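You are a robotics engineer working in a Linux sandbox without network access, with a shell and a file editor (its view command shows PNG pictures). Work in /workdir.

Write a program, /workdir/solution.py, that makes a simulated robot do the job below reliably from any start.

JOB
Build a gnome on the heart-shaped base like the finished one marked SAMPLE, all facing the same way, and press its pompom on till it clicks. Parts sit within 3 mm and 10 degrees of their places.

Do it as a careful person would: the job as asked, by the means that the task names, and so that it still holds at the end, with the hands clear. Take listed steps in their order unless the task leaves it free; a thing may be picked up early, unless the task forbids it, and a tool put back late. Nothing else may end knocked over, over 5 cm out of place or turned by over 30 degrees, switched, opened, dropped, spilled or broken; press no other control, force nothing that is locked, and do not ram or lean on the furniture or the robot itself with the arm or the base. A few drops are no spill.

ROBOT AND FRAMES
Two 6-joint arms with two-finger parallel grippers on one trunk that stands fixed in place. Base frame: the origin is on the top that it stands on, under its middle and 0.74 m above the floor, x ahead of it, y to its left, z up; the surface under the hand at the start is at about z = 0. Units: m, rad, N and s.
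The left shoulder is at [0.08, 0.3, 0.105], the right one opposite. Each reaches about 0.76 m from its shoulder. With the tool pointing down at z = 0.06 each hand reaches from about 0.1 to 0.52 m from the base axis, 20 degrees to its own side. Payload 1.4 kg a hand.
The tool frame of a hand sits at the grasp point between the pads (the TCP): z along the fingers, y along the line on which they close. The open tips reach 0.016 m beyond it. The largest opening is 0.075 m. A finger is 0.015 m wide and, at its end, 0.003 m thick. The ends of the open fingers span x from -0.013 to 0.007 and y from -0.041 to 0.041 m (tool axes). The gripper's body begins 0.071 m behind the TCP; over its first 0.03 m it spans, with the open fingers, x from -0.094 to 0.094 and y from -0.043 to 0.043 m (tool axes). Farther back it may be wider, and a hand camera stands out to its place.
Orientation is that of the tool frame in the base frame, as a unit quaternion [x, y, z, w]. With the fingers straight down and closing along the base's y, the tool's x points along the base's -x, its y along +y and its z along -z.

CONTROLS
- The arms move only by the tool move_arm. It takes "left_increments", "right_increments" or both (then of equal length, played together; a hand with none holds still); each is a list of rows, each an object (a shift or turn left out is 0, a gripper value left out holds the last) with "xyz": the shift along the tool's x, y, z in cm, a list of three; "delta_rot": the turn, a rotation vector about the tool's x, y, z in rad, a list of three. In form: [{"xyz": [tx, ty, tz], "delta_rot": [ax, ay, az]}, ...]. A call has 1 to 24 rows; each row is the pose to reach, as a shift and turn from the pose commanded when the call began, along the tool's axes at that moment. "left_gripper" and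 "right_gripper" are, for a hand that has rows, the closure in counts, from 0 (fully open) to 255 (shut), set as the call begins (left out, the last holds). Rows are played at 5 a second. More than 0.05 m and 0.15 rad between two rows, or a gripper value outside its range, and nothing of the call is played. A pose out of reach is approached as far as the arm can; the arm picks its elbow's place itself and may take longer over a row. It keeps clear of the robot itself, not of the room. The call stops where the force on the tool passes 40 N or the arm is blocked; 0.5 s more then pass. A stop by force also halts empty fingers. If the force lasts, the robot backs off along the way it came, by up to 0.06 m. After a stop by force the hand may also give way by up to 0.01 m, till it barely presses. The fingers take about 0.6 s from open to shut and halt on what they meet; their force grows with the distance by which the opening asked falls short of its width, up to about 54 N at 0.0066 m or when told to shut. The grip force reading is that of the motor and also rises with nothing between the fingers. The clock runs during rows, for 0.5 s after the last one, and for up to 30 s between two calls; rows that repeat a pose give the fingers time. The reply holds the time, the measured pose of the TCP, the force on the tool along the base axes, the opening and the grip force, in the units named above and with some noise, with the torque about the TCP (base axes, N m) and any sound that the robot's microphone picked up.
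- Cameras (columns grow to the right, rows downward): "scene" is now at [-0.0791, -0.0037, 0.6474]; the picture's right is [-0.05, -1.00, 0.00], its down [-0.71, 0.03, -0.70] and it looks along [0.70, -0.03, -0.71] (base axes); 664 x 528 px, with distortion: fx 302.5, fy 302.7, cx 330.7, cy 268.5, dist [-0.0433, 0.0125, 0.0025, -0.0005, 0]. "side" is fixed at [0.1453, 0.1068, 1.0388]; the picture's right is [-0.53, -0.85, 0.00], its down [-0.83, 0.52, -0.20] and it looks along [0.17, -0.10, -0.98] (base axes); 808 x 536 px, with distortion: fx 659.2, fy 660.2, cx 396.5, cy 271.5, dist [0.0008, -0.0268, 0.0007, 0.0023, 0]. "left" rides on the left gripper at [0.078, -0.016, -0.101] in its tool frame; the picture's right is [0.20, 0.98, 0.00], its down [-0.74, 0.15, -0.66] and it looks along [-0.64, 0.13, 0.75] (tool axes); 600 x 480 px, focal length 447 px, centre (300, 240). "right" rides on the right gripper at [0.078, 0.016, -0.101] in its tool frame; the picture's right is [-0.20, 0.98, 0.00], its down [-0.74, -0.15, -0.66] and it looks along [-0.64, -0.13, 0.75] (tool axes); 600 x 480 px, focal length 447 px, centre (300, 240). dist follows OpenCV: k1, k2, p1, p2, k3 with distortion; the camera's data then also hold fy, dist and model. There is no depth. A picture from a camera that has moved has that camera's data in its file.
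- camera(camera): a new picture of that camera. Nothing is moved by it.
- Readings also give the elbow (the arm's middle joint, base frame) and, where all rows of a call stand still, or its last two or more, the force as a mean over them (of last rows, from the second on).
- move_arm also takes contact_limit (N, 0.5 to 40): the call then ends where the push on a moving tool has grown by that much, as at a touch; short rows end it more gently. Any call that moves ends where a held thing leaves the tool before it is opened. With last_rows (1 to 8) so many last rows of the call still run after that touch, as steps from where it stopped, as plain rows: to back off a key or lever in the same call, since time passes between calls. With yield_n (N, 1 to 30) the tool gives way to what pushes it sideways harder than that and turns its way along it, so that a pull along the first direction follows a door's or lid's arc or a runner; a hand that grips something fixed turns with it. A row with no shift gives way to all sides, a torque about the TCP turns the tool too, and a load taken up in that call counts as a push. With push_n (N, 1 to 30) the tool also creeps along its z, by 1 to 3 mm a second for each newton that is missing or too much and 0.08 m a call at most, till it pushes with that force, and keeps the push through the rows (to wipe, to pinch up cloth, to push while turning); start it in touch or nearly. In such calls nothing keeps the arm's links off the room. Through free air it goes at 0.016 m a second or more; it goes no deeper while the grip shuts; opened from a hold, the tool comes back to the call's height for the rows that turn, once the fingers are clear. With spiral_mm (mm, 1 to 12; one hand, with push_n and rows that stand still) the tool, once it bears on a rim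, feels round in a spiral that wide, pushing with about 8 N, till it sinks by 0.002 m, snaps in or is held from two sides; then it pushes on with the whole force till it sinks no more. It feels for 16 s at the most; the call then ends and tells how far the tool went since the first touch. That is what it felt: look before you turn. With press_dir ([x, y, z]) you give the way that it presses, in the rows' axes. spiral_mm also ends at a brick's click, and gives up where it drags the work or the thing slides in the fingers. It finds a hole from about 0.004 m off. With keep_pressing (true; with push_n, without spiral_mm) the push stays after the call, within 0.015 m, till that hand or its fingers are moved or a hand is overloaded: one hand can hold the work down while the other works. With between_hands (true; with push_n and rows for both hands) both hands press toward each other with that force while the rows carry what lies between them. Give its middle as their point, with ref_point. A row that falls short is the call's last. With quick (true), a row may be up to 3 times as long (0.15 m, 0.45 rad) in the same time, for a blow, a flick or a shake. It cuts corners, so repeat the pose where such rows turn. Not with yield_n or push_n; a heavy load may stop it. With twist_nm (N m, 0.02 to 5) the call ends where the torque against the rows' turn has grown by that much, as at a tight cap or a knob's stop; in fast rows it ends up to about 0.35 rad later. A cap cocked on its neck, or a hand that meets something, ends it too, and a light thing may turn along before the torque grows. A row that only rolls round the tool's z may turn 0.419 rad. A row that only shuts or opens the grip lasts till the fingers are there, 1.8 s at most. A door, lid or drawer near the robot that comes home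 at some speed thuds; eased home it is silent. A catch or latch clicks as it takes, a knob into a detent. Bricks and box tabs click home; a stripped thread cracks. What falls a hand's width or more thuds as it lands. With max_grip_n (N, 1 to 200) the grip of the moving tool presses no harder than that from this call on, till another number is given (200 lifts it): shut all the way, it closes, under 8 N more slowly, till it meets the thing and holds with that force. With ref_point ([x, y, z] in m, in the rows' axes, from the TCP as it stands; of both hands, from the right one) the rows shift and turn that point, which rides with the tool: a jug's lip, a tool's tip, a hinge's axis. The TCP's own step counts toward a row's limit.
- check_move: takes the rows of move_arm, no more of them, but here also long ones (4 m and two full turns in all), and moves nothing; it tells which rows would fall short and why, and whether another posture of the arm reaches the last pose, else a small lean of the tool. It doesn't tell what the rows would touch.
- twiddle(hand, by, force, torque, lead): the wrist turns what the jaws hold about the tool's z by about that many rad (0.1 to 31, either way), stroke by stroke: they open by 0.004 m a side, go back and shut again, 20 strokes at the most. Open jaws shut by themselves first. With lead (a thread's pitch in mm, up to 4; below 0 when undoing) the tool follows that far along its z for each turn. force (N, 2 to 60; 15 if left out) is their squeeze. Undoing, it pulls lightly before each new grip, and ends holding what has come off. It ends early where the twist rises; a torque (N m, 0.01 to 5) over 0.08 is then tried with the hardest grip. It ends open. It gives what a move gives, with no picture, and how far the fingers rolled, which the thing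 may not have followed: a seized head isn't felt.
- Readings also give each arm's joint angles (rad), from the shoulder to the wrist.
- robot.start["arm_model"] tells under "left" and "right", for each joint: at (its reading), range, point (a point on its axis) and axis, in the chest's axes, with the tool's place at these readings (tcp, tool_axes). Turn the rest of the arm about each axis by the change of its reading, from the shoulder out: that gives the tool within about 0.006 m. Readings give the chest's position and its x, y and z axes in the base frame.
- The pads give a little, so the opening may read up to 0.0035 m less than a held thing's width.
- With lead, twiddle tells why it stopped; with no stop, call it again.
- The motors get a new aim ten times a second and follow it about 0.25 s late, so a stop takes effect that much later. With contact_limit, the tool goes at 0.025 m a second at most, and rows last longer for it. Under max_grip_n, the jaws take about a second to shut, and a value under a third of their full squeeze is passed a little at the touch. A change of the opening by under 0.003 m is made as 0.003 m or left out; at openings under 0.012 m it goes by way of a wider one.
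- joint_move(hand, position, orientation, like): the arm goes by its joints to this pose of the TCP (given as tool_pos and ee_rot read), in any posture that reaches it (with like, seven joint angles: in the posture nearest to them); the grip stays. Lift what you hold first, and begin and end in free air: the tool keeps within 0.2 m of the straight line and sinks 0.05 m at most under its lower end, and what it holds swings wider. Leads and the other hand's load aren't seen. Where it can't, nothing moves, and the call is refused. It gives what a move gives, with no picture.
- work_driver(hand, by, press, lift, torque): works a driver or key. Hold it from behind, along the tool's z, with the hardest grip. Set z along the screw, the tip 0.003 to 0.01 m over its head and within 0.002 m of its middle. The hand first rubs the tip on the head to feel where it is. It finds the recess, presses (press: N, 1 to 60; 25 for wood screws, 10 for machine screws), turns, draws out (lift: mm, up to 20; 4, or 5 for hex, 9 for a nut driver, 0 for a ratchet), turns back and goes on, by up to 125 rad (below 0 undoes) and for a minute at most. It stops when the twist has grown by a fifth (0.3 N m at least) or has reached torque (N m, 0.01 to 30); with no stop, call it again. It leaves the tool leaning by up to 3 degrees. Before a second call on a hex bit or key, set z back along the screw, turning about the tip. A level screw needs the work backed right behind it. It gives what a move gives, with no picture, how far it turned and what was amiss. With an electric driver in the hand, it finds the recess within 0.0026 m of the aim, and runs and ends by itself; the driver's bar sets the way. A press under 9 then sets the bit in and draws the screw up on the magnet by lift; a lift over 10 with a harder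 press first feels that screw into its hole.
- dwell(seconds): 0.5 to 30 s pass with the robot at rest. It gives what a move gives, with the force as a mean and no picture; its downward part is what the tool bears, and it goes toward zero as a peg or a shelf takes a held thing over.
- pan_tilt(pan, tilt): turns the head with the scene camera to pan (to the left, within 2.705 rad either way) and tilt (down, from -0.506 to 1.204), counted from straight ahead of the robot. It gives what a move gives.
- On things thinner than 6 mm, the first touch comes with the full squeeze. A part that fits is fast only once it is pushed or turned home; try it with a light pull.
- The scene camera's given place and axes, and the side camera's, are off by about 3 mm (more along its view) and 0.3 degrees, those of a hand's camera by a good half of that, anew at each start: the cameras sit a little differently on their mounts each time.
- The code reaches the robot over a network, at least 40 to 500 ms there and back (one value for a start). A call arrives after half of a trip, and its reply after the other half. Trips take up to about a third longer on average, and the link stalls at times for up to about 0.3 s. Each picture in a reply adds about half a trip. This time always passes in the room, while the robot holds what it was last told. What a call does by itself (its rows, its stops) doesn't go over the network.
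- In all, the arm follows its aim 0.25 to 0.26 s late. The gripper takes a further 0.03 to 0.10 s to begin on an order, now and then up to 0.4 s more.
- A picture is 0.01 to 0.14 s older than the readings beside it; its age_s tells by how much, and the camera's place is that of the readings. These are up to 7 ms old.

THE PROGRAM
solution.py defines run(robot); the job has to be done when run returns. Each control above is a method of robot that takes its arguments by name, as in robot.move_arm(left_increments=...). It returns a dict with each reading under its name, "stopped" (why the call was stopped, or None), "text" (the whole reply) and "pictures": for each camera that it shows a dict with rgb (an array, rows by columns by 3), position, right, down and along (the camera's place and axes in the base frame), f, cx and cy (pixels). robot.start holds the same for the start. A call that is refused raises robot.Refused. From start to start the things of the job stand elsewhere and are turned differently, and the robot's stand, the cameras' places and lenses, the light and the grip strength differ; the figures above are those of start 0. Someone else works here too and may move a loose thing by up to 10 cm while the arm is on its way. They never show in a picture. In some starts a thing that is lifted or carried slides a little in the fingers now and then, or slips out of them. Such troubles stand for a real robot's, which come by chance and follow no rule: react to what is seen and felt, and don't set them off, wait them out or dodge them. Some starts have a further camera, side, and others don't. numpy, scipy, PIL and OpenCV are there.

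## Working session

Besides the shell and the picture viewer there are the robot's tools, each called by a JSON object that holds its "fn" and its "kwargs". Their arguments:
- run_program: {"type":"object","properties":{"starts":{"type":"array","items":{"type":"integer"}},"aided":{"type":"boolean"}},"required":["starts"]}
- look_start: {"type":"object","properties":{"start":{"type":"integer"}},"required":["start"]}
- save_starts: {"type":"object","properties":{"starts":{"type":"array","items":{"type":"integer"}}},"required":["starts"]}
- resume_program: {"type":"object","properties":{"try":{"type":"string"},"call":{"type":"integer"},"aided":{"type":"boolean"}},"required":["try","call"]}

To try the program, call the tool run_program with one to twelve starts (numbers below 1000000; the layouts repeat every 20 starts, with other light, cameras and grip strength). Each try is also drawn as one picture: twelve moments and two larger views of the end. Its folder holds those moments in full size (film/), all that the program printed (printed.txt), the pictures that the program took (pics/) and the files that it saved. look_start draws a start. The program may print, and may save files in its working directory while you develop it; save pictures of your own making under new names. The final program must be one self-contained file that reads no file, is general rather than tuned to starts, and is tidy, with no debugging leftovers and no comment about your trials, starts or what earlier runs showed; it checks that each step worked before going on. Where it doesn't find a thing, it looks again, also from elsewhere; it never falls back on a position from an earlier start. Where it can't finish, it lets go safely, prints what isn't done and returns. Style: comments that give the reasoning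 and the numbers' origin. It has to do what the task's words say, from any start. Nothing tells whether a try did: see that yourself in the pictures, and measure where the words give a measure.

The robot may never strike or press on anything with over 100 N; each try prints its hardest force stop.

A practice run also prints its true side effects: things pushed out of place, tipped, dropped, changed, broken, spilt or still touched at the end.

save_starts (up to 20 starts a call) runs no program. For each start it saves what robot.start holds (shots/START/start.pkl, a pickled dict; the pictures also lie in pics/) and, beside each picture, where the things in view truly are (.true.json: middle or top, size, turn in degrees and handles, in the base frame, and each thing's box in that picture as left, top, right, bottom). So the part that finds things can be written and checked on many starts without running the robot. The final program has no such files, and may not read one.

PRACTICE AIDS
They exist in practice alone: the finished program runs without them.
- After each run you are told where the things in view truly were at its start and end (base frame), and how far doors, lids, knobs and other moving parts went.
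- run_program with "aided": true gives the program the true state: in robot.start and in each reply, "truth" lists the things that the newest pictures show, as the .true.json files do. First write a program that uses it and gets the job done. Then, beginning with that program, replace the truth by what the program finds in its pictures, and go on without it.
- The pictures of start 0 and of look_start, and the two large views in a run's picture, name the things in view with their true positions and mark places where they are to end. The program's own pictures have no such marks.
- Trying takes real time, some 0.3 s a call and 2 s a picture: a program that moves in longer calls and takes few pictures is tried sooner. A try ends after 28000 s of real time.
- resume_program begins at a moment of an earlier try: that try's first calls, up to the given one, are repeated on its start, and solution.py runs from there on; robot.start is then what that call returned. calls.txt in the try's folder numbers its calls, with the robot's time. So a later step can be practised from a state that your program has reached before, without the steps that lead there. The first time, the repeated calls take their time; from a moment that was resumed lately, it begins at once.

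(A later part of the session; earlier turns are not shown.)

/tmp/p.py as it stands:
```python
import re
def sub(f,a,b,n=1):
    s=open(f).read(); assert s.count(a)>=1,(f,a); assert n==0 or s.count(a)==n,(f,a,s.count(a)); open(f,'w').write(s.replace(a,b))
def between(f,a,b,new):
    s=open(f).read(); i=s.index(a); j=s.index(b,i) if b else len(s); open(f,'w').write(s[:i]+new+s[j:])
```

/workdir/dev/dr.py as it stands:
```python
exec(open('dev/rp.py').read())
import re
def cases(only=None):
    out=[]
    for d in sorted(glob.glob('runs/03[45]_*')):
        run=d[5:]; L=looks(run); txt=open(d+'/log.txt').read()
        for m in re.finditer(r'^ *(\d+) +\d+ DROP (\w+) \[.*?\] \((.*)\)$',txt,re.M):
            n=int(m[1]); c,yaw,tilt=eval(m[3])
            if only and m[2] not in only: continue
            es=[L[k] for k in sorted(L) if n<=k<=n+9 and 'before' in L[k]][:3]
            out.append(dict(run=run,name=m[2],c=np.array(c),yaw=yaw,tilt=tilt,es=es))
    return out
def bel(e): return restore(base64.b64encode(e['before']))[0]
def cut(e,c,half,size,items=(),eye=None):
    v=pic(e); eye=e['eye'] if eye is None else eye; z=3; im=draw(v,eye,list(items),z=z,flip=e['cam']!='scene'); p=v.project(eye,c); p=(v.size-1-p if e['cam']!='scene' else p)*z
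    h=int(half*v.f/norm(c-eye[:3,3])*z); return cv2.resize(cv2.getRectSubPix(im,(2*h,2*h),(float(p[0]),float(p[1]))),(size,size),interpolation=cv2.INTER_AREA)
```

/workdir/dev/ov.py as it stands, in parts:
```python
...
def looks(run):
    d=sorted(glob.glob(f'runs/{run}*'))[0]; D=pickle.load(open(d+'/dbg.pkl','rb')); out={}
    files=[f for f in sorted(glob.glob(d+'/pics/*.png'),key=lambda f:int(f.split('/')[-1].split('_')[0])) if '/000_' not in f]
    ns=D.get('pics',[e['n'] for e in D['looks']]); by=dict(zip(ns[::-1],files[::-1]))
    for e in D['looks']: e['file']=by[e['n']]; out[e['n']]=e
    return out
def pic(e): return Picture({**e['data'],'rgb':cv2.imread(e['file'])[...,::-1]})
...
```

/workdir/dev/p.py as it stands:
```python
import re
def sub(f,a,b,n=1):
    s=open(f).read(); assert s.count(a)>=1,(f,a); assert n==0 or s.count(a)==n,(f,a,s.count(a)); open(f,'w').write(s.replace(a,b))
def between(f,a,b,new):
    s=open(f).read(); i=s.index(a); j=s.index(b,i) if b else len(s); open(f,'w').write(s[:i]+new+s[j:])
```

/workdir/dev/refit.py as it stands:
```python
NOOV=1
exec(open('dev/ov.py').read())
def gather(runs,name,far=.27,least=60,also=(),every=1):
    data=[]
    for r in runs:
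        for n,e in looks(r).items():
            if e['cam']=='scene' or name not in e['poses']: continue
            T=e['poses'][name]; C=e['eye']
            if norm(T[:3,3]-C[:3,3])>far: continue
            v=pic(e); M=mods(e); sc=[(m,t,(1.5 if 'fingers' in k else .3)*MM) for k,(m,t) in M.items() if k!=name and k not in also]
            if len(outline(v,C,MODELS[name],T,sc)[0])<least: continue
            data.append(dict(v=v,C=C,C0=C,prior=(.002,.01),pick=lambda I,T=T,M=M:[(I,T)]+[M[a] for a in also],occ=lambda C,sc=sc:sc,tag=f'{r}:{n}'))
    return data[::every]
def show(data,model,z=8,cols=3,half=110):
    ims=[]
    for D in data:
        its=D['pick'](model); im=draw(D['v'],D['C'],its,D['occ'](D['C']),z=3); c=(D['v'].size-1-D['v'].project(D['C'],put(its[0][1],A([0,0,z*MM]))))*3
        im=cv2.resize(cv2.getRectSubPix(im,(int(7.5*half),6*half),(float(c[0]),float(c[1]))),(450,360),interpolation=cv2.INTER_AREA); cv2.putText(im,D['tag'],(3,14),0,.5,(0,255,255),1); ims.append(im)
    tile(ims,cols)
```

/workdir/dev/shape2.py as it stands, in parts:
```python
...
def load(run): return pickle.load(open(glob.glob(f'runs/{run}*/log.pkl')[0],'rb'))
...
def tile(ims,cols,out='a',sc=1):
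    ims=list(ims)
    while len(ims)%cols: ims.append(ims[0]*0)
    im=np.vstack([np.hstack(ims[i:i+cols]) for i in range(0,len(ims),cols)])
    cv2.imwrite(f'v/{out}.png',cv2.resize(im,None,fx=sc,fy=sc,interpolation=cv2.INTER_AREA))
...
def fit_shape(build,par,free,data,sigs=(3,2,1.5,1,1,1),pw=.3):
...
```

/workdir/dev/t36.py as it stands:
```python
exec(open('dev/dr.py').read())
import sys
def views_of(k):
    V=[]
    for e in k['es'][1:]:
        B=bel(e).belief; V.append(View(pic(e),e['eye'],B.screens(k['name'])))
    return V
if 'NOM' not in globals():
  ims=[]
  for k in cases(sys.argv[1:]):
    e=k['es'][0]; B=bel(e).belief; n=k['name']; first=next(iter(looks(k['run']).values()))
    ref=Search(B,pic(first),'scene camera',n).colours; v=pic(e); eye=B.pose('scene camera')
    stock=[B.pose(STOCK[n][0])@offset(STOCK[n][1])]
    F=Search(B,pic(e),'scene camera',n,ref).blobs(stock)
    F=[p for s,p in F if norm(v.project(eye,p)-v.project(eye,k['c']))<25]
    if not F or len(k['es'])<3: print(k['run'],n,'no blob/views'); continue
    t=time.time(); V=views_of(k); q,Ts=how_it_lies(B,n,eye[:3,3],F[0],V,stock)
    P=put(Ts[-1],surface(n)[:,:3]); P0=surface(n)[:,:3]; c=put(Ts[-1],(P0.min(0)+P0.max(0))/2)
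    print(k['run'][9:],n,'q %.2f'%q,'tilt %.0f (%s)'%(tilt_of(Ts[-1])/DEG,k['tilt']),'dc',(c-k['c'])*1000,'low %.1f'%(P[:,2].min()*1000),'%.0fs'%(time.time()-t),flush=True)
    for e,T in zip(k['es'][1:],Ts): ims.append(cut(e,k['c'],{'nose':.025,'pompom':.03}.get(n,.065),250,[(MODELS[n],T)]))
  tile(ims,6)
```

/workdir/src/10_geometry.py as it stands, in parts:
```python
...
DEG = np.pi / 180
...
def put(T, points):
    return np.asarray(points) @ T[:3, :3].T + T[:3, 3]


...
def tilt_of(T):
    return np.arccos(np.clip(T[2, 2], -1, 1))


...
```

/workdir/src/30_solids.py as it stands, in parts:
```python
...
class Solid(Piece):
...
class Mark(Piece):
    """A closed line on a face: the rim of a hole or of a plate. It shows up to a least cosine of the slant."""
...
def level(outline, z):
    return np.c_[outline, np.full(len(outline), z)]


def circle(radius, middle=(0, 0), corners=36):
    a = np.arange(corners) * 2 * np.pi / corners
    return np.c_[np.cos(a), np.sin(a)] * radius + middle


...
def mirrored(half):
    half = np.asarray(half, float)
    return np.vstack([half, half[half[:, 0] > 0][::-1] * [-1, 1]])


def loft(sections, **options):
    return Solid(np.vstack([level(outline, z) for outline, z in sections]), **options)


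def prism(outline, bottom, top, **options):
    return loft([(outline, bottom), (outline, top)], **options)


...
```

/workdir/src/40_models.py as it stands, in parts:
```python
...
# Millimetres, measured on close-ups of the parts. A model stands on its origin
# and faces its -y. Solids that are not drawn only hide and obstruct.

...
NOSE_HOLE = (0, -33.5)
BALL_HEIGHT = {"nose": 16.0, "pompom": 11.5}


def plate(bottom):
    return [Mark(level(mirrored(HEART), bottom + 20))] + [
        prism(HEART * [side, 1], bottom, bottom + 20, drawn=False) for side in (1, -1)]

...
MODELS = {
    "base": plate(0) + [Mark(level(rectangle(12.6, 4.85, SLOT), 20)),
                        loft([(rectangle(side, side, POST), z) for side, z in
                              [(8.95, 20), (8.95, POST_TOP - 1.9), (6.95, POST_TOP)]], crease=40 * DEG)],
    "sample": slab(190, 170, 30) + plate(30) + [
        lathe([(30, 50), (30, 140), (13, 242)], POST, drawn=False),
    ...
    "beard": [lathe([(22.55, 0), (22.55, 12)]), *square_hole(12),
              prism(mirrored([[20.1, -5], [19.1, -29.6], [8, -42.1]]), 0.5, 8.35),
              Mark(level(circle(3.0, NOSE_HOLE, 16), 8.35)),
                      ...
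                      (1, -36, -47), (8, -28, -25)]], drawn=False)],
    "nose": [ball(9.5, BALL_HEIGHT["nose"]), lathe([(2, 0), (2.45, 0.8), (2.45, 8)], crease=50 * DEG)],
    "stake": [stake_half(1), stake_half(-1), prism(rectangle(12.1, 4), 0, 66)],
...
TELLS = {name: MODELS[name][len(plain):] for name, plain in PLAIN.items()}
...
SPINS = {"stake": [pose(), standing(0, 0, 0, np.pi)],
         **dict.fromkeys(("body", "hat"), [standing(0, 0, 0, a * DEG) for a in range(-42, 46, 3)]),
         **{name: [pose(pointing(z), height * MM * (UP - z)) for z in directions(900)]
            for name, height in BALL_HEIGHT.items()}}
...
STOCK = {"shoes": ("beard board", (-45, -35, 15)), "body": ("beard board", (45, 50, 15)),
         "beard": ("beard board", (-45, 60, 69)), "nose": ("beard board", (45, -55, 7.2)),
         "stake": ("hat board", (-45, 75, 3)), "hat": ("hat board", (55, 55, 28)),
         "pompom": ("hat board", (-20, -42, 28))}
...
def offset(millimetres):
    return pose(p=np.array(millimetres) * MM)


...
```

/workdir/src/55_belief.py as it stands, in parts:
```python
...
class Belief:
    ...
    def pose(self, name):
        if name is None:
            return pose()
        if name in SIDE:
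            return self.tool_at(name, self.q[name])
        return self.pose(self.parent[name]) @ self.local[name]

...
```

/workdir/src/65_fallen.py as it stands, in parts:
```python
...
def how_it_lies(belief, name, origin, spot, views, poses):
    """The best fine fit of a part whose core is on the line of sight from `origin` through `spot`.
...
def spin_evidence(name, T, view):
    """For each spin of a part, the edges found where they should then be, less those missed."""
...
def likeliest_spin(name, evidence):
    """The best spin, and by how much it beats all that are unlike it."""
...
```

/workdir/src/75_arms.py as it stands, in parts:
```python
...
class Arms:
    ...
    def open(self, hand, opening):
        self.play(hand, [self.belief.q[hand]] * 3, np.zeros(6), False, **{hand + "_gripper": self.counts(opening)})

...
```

View /workdir/v/b.png

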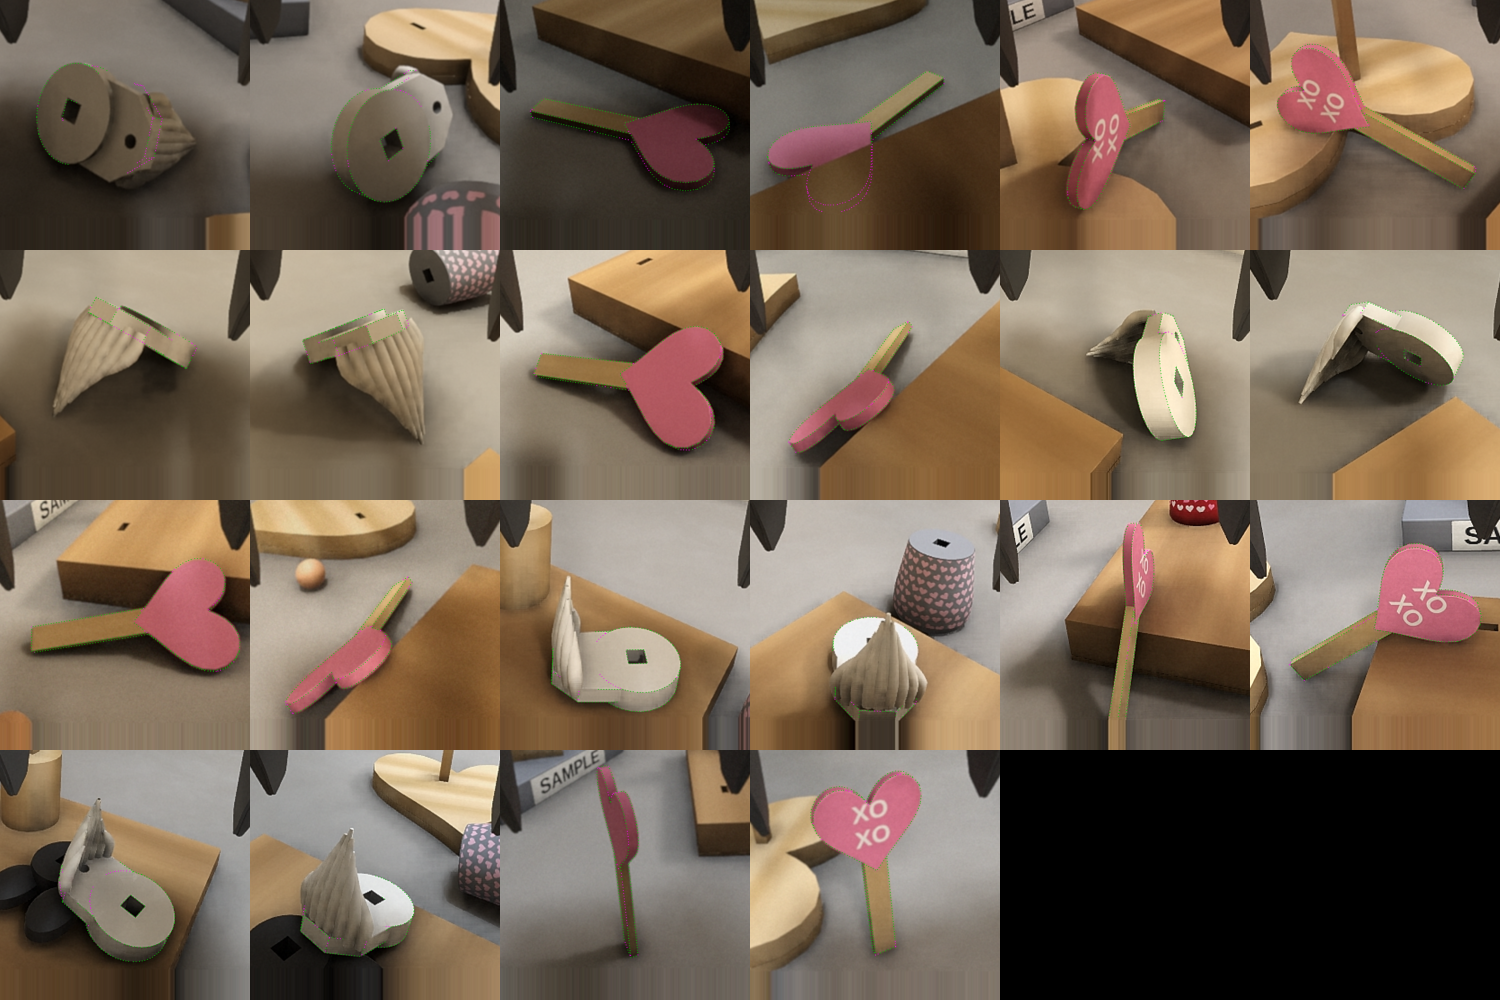

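View /workdir/v/c.png

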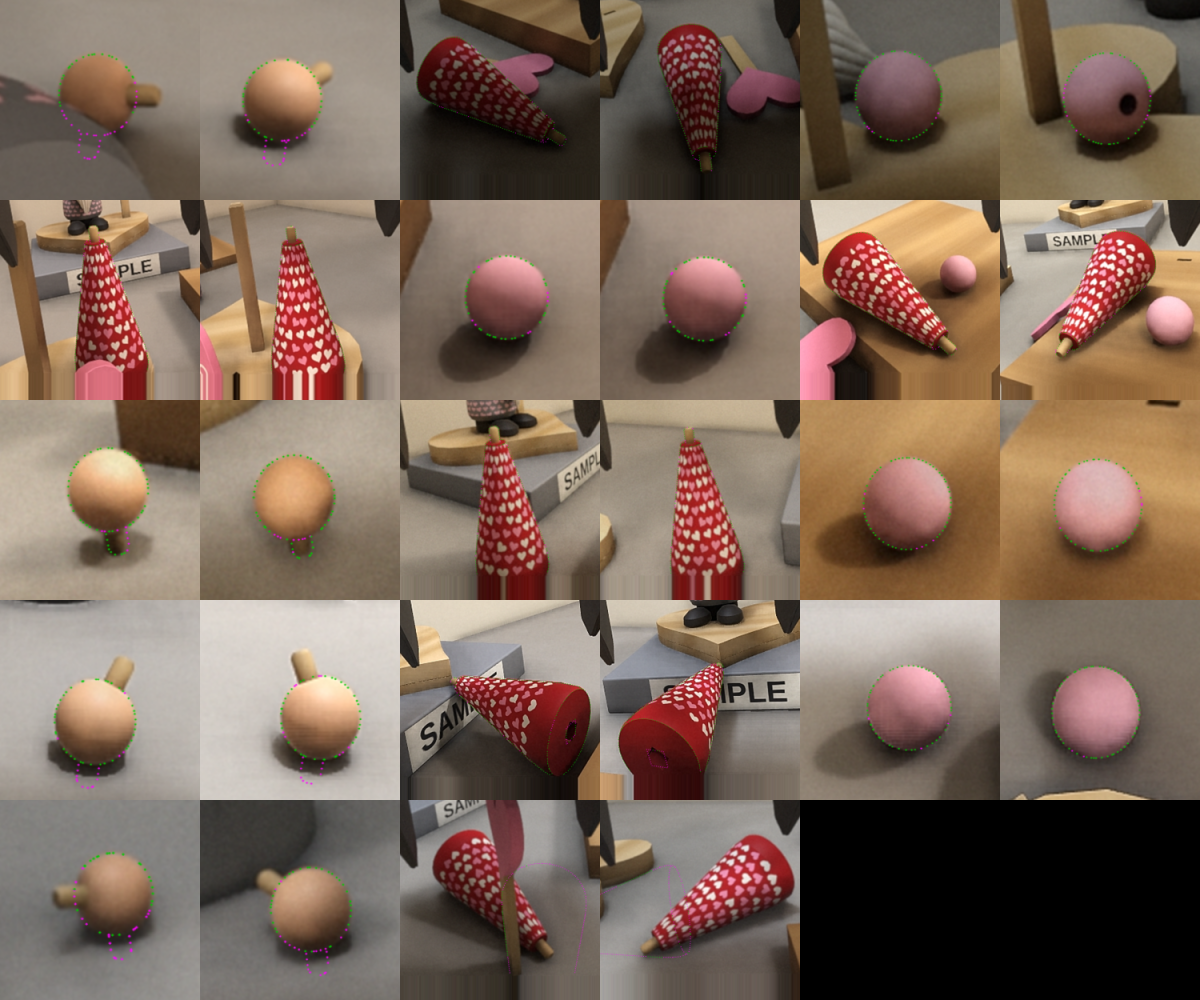

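```bash
cd /workdir && cat > dev/t37.py <<'E'
NOM=1
exec(open('dev/t36.py').read())
import os
if not os.path.exists('dev/bd2.pkl'):
  out=[]
  for k in cases(['beard']):
    if k['run'].endswith(('start2','start12')) or len(k['es'])<3: continue
    B=bel(k['es'][0]).belief; V=views_of(k); q,Ts=how_it_lies(B,'beard',B.pose('scene camera')[:3,3],k['c'],V,[])
    out+=[(k['run'],e['n'],T) for e,T in zip(k['es'][1:],Ts)]
  pickle.dump(out,open('dev/bd2.pkl','wb'))
data=[]
for run,n,T in pickle.load(open('dev/bd2.pkl','rb')):
    e=looks(run)[n]; data.append(dict(v=pic(e),C=e['eye'],C0=e['eye'],prior=(.001,.004),pick=lambda I,T=T:[(I,T)],tag=f'{run}:{n}'))
exec(open('dev/refit.py').read())
data+=gather(['028_start14','028_start17','028_start19'],'beard',far=.3,every=9)[:10]
def build(p):
    def sec(k,z): return [[s*x,y,z] for s in(1,-1) for x,y in((p[f'w{k}'],p[f's{k}']),(p[f'm{k}'],p[f'n{k}']),(p[f'v{k}'],p[f'f{k}']))]
    return MODELS['beard'][:5]+[Solid(sec(0,0.5)+sec(1,p['z1'])+sec(2,p['z2']),crease=180*DEG),Solid(sec(2,p['z2'])+[[s*p['w3'],p['y3']+d,p['z3']] for s in (1,-1) for d in(-1,1)],crease=180*DEG)]
par=dict(w0=20,s0=-20,m0=18,n0=-32,v0=6,f0=-42,z1=-10,w1=22,s1=-22,m1=18,n1=-33,v1=6,f1=-42,z2=-24,w2=13,s2=-29,m2=11,n2=-36,v2=4,f2=-41,z3=-47,w3=1,y3=-36)
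par=fit_shape(build,par,[k for k in par if k not in('z2',)],data,sigs=(5,4,4,3,3,2,2,1.5),pw=1)
show(data,build(par),z=-10,cols=5,half=110); 
im=cv2.imread('v/a.png'); cv2.imwrite('v/a.png',cv2.resize(im,None,fx=.75,fy=.75,interpolation=cv2.INTER_AREA))
E
python3 dev/t37.py
```

```text
[0.721 0.568] {'w0': 20.09, 's0': -20.88, 'm0': 16.16, 'n0': -36.95, 'v0': 5.95, 'f0': -41.88, 'z1': -10.21, 'w1': 21.91, 's1': -23.56, 'm1': 18.49, 'n1': -36.3, 'v1': 5.72, 'f1': -42.81, 'w2': 9.97, 's2': -34.41, 'm2': 9.99, 'n2': -38.87, 'v2': 3.88, 'f2': -39.66, 'z3': -46.57, 'w3': 0.05, 'y3': -36.96}
weak {'s0': 0.3, 'v0': 0.74, 'f0': 0.28, 's1': 0.26, 'v1': 0.54, 'v2': 1.0, 'f2': 0.27, 'z3': 0.32}Traceback (most recent call last):
  File "/workdir/dev/t37.py", line 21, in <module>
    show(data,build(par),z=-10,cols=5,half=110);
    ~~~~^^^^^^^^^^^^^^^^^^^^^^^^^^^^^^^^^^^^^^^
  File "<string>", line 17, in show
KeyError: 'occ'
```

View /workdir/v/a.png

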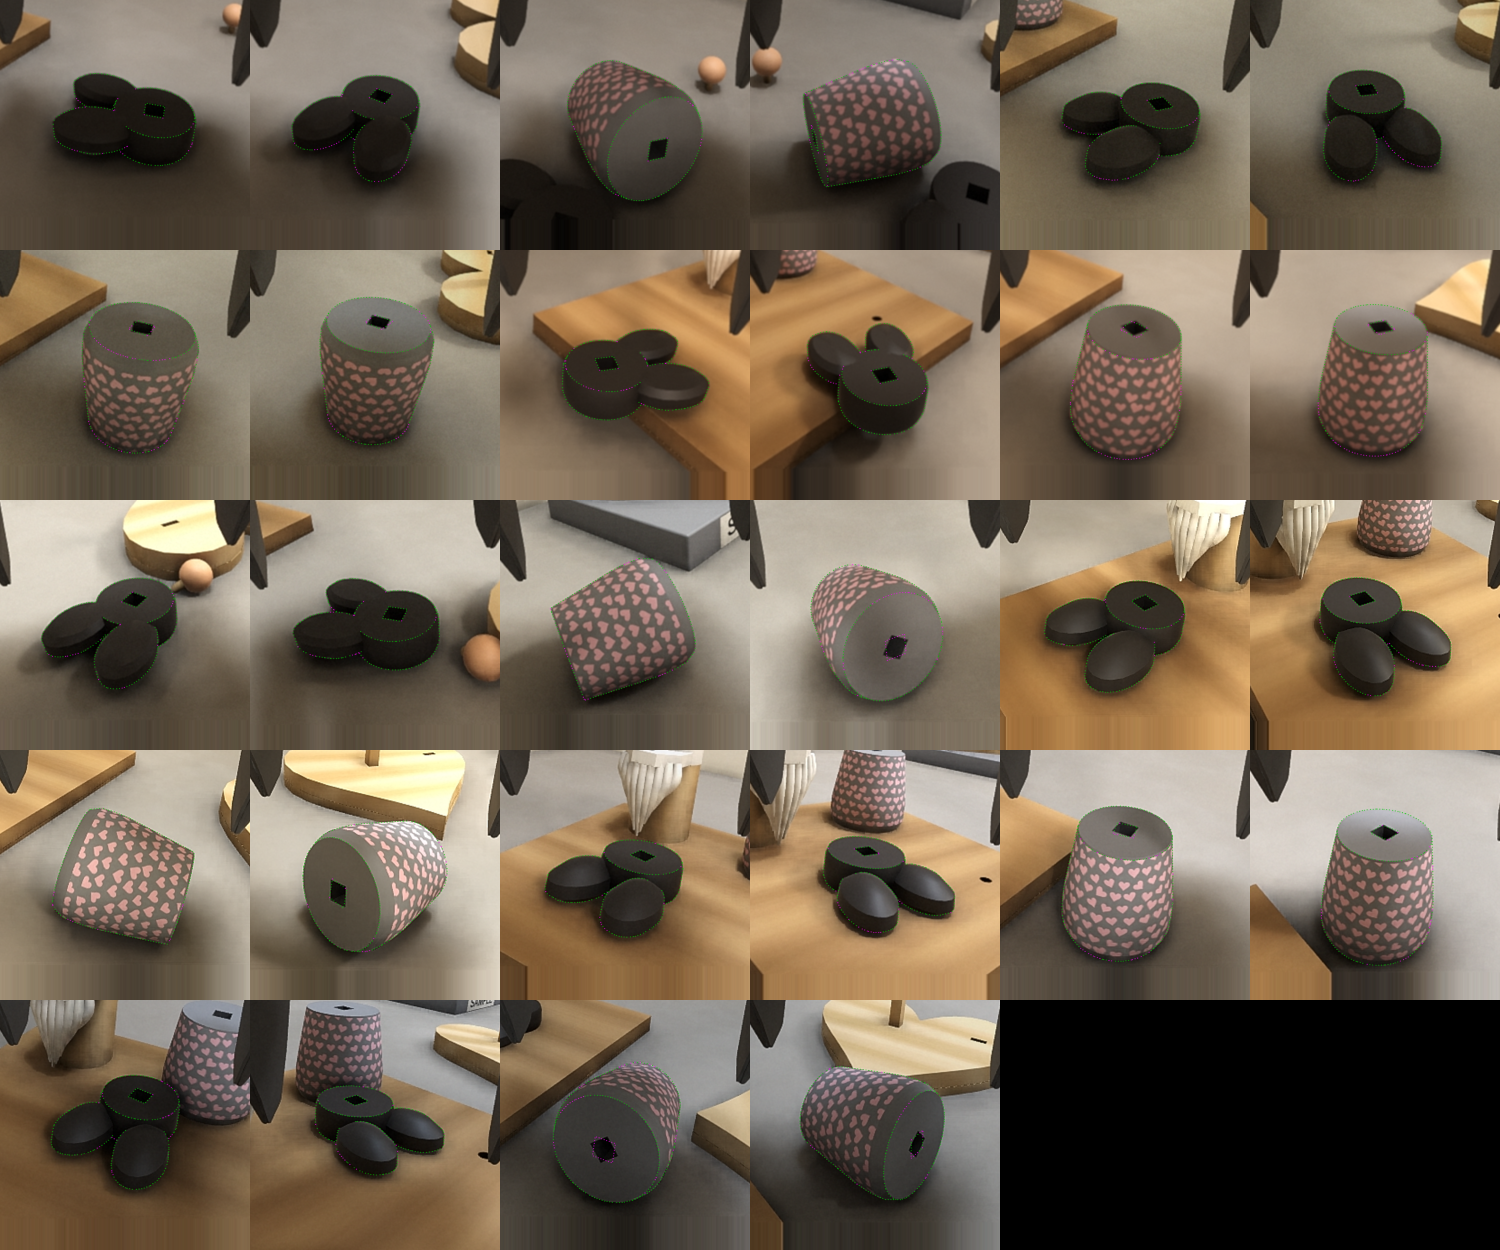

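```bash
cd /workdir && sed -i "s/pick=lambda I,T=T:\[(I,T)\],tag/pick=lambda I,T=T:[(I,T)],occ=lambda C:[],tag/" dev/t37.py && sed -i "s/^par=dict(.*/par={'w0': 20.09, 's0': -20.88, 'm0': 16.16, 'n0': -36.95, 'v0': 5.95, 'f0': -41.88, 'z1': -10.21, 'w1': 21.91, 's1': -23.56, 'm1': 18.49, 'n1': -36.3, 'v1': 5.72, 'f1': -42.81, 'w2': 13, 's2': -30.41, 'm2': 9.99, 'n2': -38.87, 'v2': 3.88, 'f2': -39.66, 'z3': -46.57, 'w3': 0.5, 'y3': -36.96,'z2':-24}/; s/sigs=(5,4,4,3,3,2,2,1.5)/sigs=(3,2,2,1.5,1.5)/" dev/t37.py && python3 dev/t37.py
```

```text
[0.720 0.541] {'w0': 20.21, 's0': -20.55, 'm0': 15.95, 'n0': -38.33, 'v0': 5.86, 'f0': -41.75, 'z1': -11.89, 'w1': 22.25, 's1': -22.6, 'm1': 17.58, 'n1': -36.45, 'v1': 5.02, 'f1': -42.93, 'w2': 10.08, 's2': -34.33, 'm2': 9.88, 'n2': -39.09, 'v2': 3.87, 'f2': -39.57, 'z3': -46.31, 'w3': 0.03, 'y3': -37.04}
weak {'s0': 0.31, 'v0': 0.94, 'f0': 0.29, 'n1': 0.27, 'v1': 0.52, 'v2': 1.0, 'f2': 0.27, 'z3': 0.35}
```

View /workdir/v/a.png

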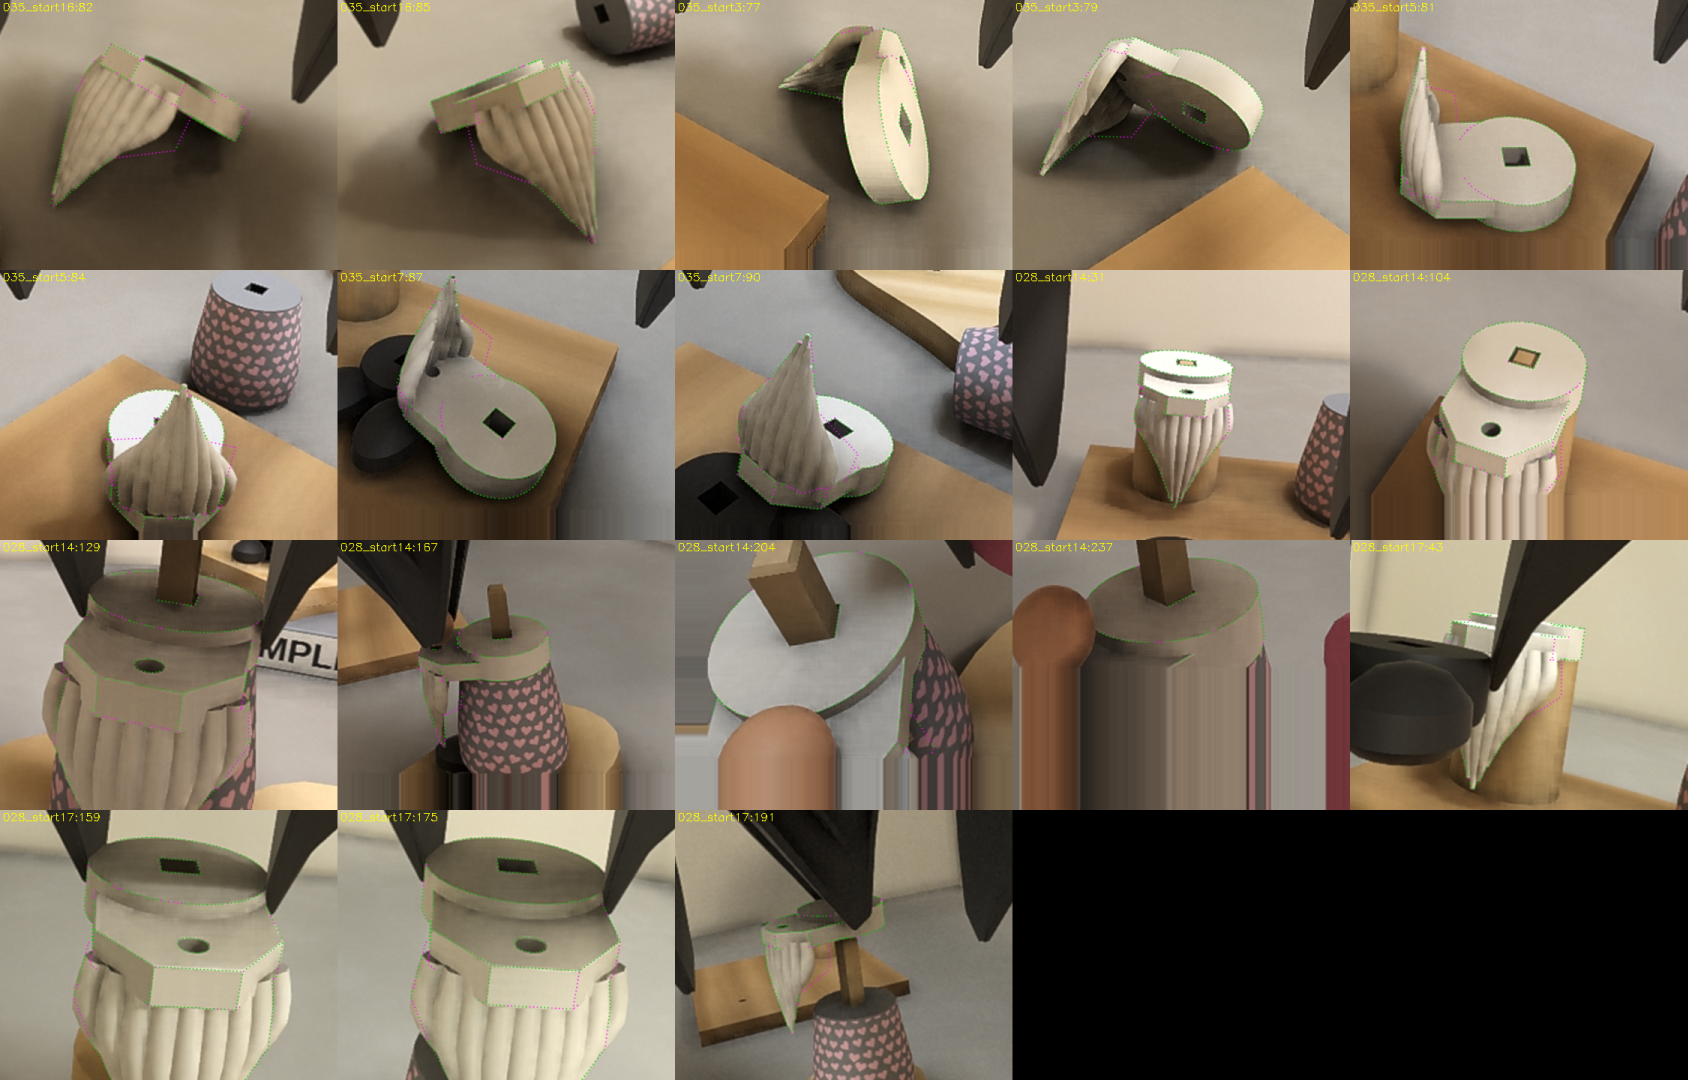

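```bash
cd /workdir && sed -i "s/'s0': -20.88/'s0': -25/; s/'s1': -23.56/'s1': -28/; s/'w1': 21.91/'w1': 23/; s/'w2': 13, 's2': -30.41/'w2': 11, 's2': -33/; s/'z1': -10.21/'z1': -8/" dev/t37.py && sed -i 's/^show(data,/show(data[:10],/' dev/t37.py && python3 dev/t37.py
```

```text
[0.758 0.532] {'w0': 20.72, 's0': -26.53, 'm0': 16.0, 'n0': -37.53, 'v0': 5.92, 'f0': -41.83, 'z1': -7.62, 'w1': 22.69, 's1': -31.14, 'm1': 20.3, 'n1': -35.42, 'v1': 6.06, 'f1': -42.83, 'w2': 10.19, 's2': -34.19, 'm2': 9.89, 'n2': -38.87, 'v2': 3.87, 'f2': -39.54, 'z3': -46.25, 'w3': -0.12, 'y3': -37.11}
weak {'m0': 0.34, 'n0': 0.35, 'v0': 0.92, 'f0': 0.35, 'm1': 0.28, 'n1': 0.36, 'v1': 0.52, 'v2': 1.0, 'f2': 0.27, 'z3': 0.47}
```

View /workdir/v/a.png

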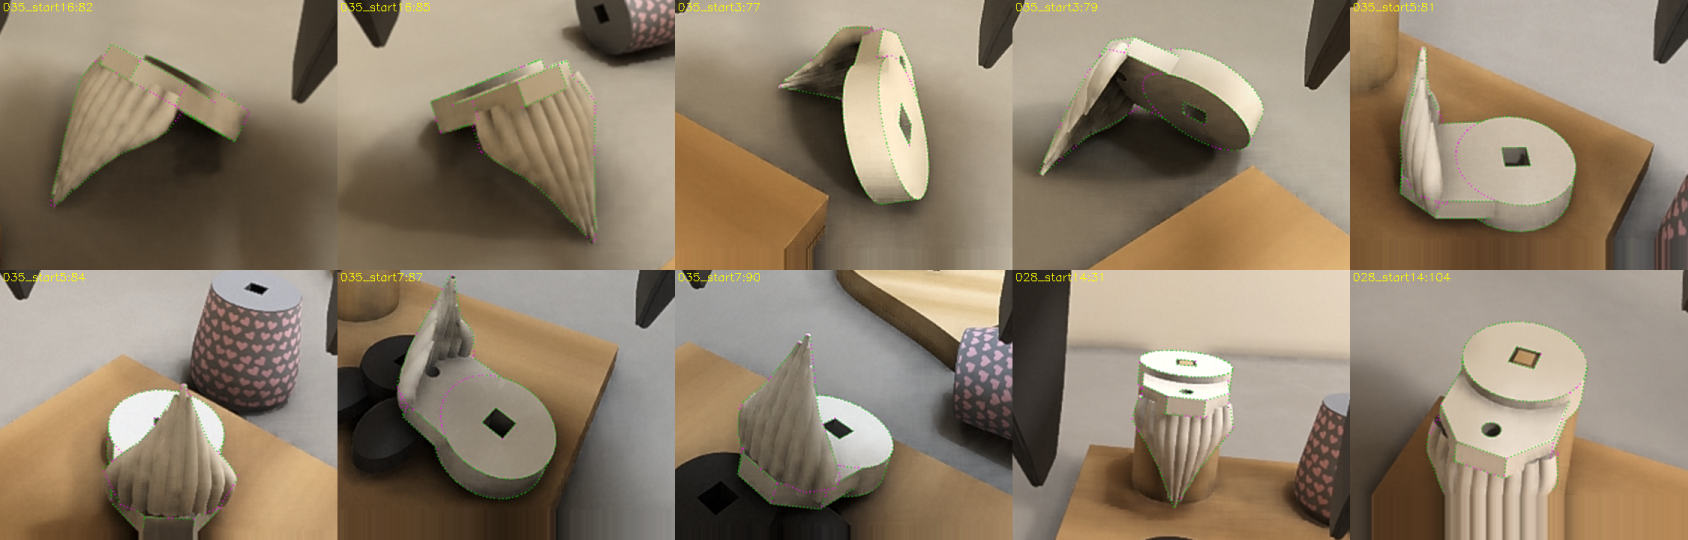

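```bash
cd /workdir && python3 - <<'E'
exec(open('dev/p.py').read())
between('src/40_models.py','              prism(mirrored([[20.1, -5]','    "nose": [ball','''              prism(mirrored([[20.1, -5], [19.1, -29.6], [8, -42.1]]), 0.05, 8.35),
              Mark(level(circle(3.0, NOSE_HOLE, 16), 8.35)),
              loft(STRANDS[:3], crease=np.pi), loft(STRANDS[2:], crease=np.pi)],
''')
sub('src/40_models.py','''BALL_HEIGHT = {"nose": 16.0, "pompom": 11.5}
''','''BALL_HEIGHT = {"nose": 16.0, "pompom": 11.5}
STRANDS = [(mirrored(half), z) for half, z in (([[20.7, -26.5], [16, -37.5], [5.9, -41.8]], 0.5),
                                               ([[22.7, -31.1], [20.3, -35.4], [6.1, -42.8]], -7.6),
                                               ([[10.2, -34.2], [9.9, -38.9], [3.9, -39.5]], -24),
                                               ([[0.3, -36.1], [0.3, -38.1]], -46.5))]
''')
sub('src/40_models.py',"# and faces its -y. Solids that are not drawn only hide and obstruct.","# and faces its -y. Solids that are not drawn only hide and obstruct.")
E
cat > dev/t38.py <<'E'
NOM=1
exec(open('dev/t36.py').read())
import os
ims=[]; C=pickle.load(open('dev/lies.pkl','rb')) if os.path.exists('dev/lies.pkl') else {}
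for k in cases(sys.argv[1:]):
    if len(k['es'])<3: continue
    n=k['name']; B=bel(k['es'][0]).belief; V=views_of(k); key=(k['run'],n)
    if key not in C: C[key]=how_it_lies(B,n,B.pose('scene camera')[:3,3],k['c'],V,[B.pose(STOCK[n][0])@offset(STOCK[n][1])])
    q,Ts=C[key]; t=time.time(); o=''; S=pose()
    if n in SPINS:
        ev=[spin_evidence(n,T,v) for T,v in zip(Ts,V)]; S,m=likeliest_spin(n,sum(ev)); o='margin %.1f best %.1f each %s'%(m,sum(ev).max(),[round(x[sum(ev).argmax()],1) for x in ev])
    print(k['run'][9:],n,'q %.2f'%q,'tilt %.0f (%s)'%(tilt_of(Ts[-1]@S)/DEG,k['tilt']),o.replace('np.float64',''),'%.0fs'%(time.time()-t),flush=True)
    for e,T in zip(k['es'][1:],Ts):
        T=T@S; c=put(T,A([0,0,{'stake':.08,'nose':.012,'pompom':.011}.get(n,0)]))
        if n=='body' and (e['eye'][:3,3]-c)@T[:3,2]>0: c=put(T,A([0,0,.055]))
        ims.append(cut(e,c,.06 if n=='beard' else .02,150,[(MODELS[n]+TELLS['stake']*(n=='stake'),T)]))
pickle.dump(C,open('dev/lies.pkl','wb')); tile(ims,10)
E
python3 dev/t38.py body hat nose pompom stake beard
```

```text
2 body q 0.70 tilt 98 (98) margin 17.3 best 43.7 each [(30.6), (13.2)] 0s
2 beard q 0.65 tilt 62 (62)  0s
2 nose q 0.58 tilt 106 (107) margin 6.1 best 17.8 each [(12.8), (5.1)] 3s
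2 stake q 0.32 tilt 89 (90) margin 23.6 best 0.0 each [(0.0), np.int64(0)] 0s
2 hat q 0.64 tilt 101 (103) margin 0.0 best 0.0 each [np.int64(0), np.int64(0)] 0s
2 pompom q 0.72 tilt 100 (100) margin 13.0 best 14.6 each [(0.0), (14.6)] 2s
10 body q 0.64 tilt 180 (180) margin 21.5 best 47.4 each [(24.7), (22.7)] 0s
12 body q 0.59 tilt 0 (0) margin 10.2 best 30.4 each [(12.8), (17.6)] 0s
12 beard q 0.61 tilt 0 (0)  0s
12 stake q 0.72 tilt 63 (63) margin 71.5 best 71.5 each [(33.8), (37.7)] 0s
12 hat q 0.68 tilt 0 (0) margin 0.0 best 0.0 each [np.int64(0), np.int64(0)] 0s
12 pompom q 0.75 tilt 73 (34) margin 2.1 best 2.1 each [(0.6), (1.5)] 2s
16 body q 0.69 tilt 99 (98) margin 21.9 best 34.7 each [np.int64(0), (34.7)] 0s
16 beard q 0.64 tilt 39 (39)  0s
16 stake q 0.72 tilt 82 (82) margin 24.7 best 0.0 each [(0.0), np.int64(0)] 0s
16 hat q 0.68 tilt 102 (103) margin 0.0 best 0.0 each [np.int64(0), np.int64(0)] 0s
3 body q 0.81 tilt 98 (98) margin 18.1 best 36.7 each [np.int64(0), (36.7)] 0s
3 beard q 0.75 tilt 62 (62)  0s
3 nose q 0.74 tilt 2 (0) margin 7.7 best 10.7 each [(4.6), (6.1)] 4s
3 stake q 0.63 tilt 82 (82) margin 23.7 best 0.0 each [(0.0), np.int64(0)] 0s
3 hat q 0.64 tilt 0 (0) margin 0.0 best 0.0 each [np.int64(0), np.int64(0)] 0s
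3 pompom q 0.73 tilt 111 (0) margin 0.8 best 0.9 each [(0.0), (0.9)] 2s
5 body q 0.68 tilt 0 (0) margin 15.0 best 45.2 each [(17.1), (28.0)] 0s
5 beard q 0.73 tilt 180 (180)  0s
5 nose q 0.72 tilt 144 (143) margin 11.8 best 16.1 each [(12.3), (3.7)] 3s
5 stake q 0.36 tilt 71 (57) margin 1.1 best 0.0 each [np.int64(0), (0.0)] 0s
5 hat q 0.33 tilt 91 (83) margin 2.5 best -23.9 each [(-13.3), (-10.6)] 0s
5 pompom q 0.82 tilt 84 (0) margin 2.1 best 2.2 each [(0.0), (2.2)] 2s
7 body q 0.70 tilt 98 (98) margin 41.8 best 70.2 each [(40.0), (30.2)] 0s
7 beard q 0.72 tilt 166 (166)  0s
7 nose q 0.53 tilt 78 (107) margin 0.3 best 4.2 each [(4.2), (0.0)] 3s
7 stake q 0.73 tilt 0 (0) margin 42.8 best 42.8 each [np.int64(0), (42.8)] 0s
7 hat q 0.35 tilt 98 (103) margin 0.0 best 0.0 each [np.int64(0), np.int64(0)] 0s
7 pompom q 0.64 tilt 146 (145) margin 10.2 best 13.7 each [(7.3), (6.4)] 2s
```

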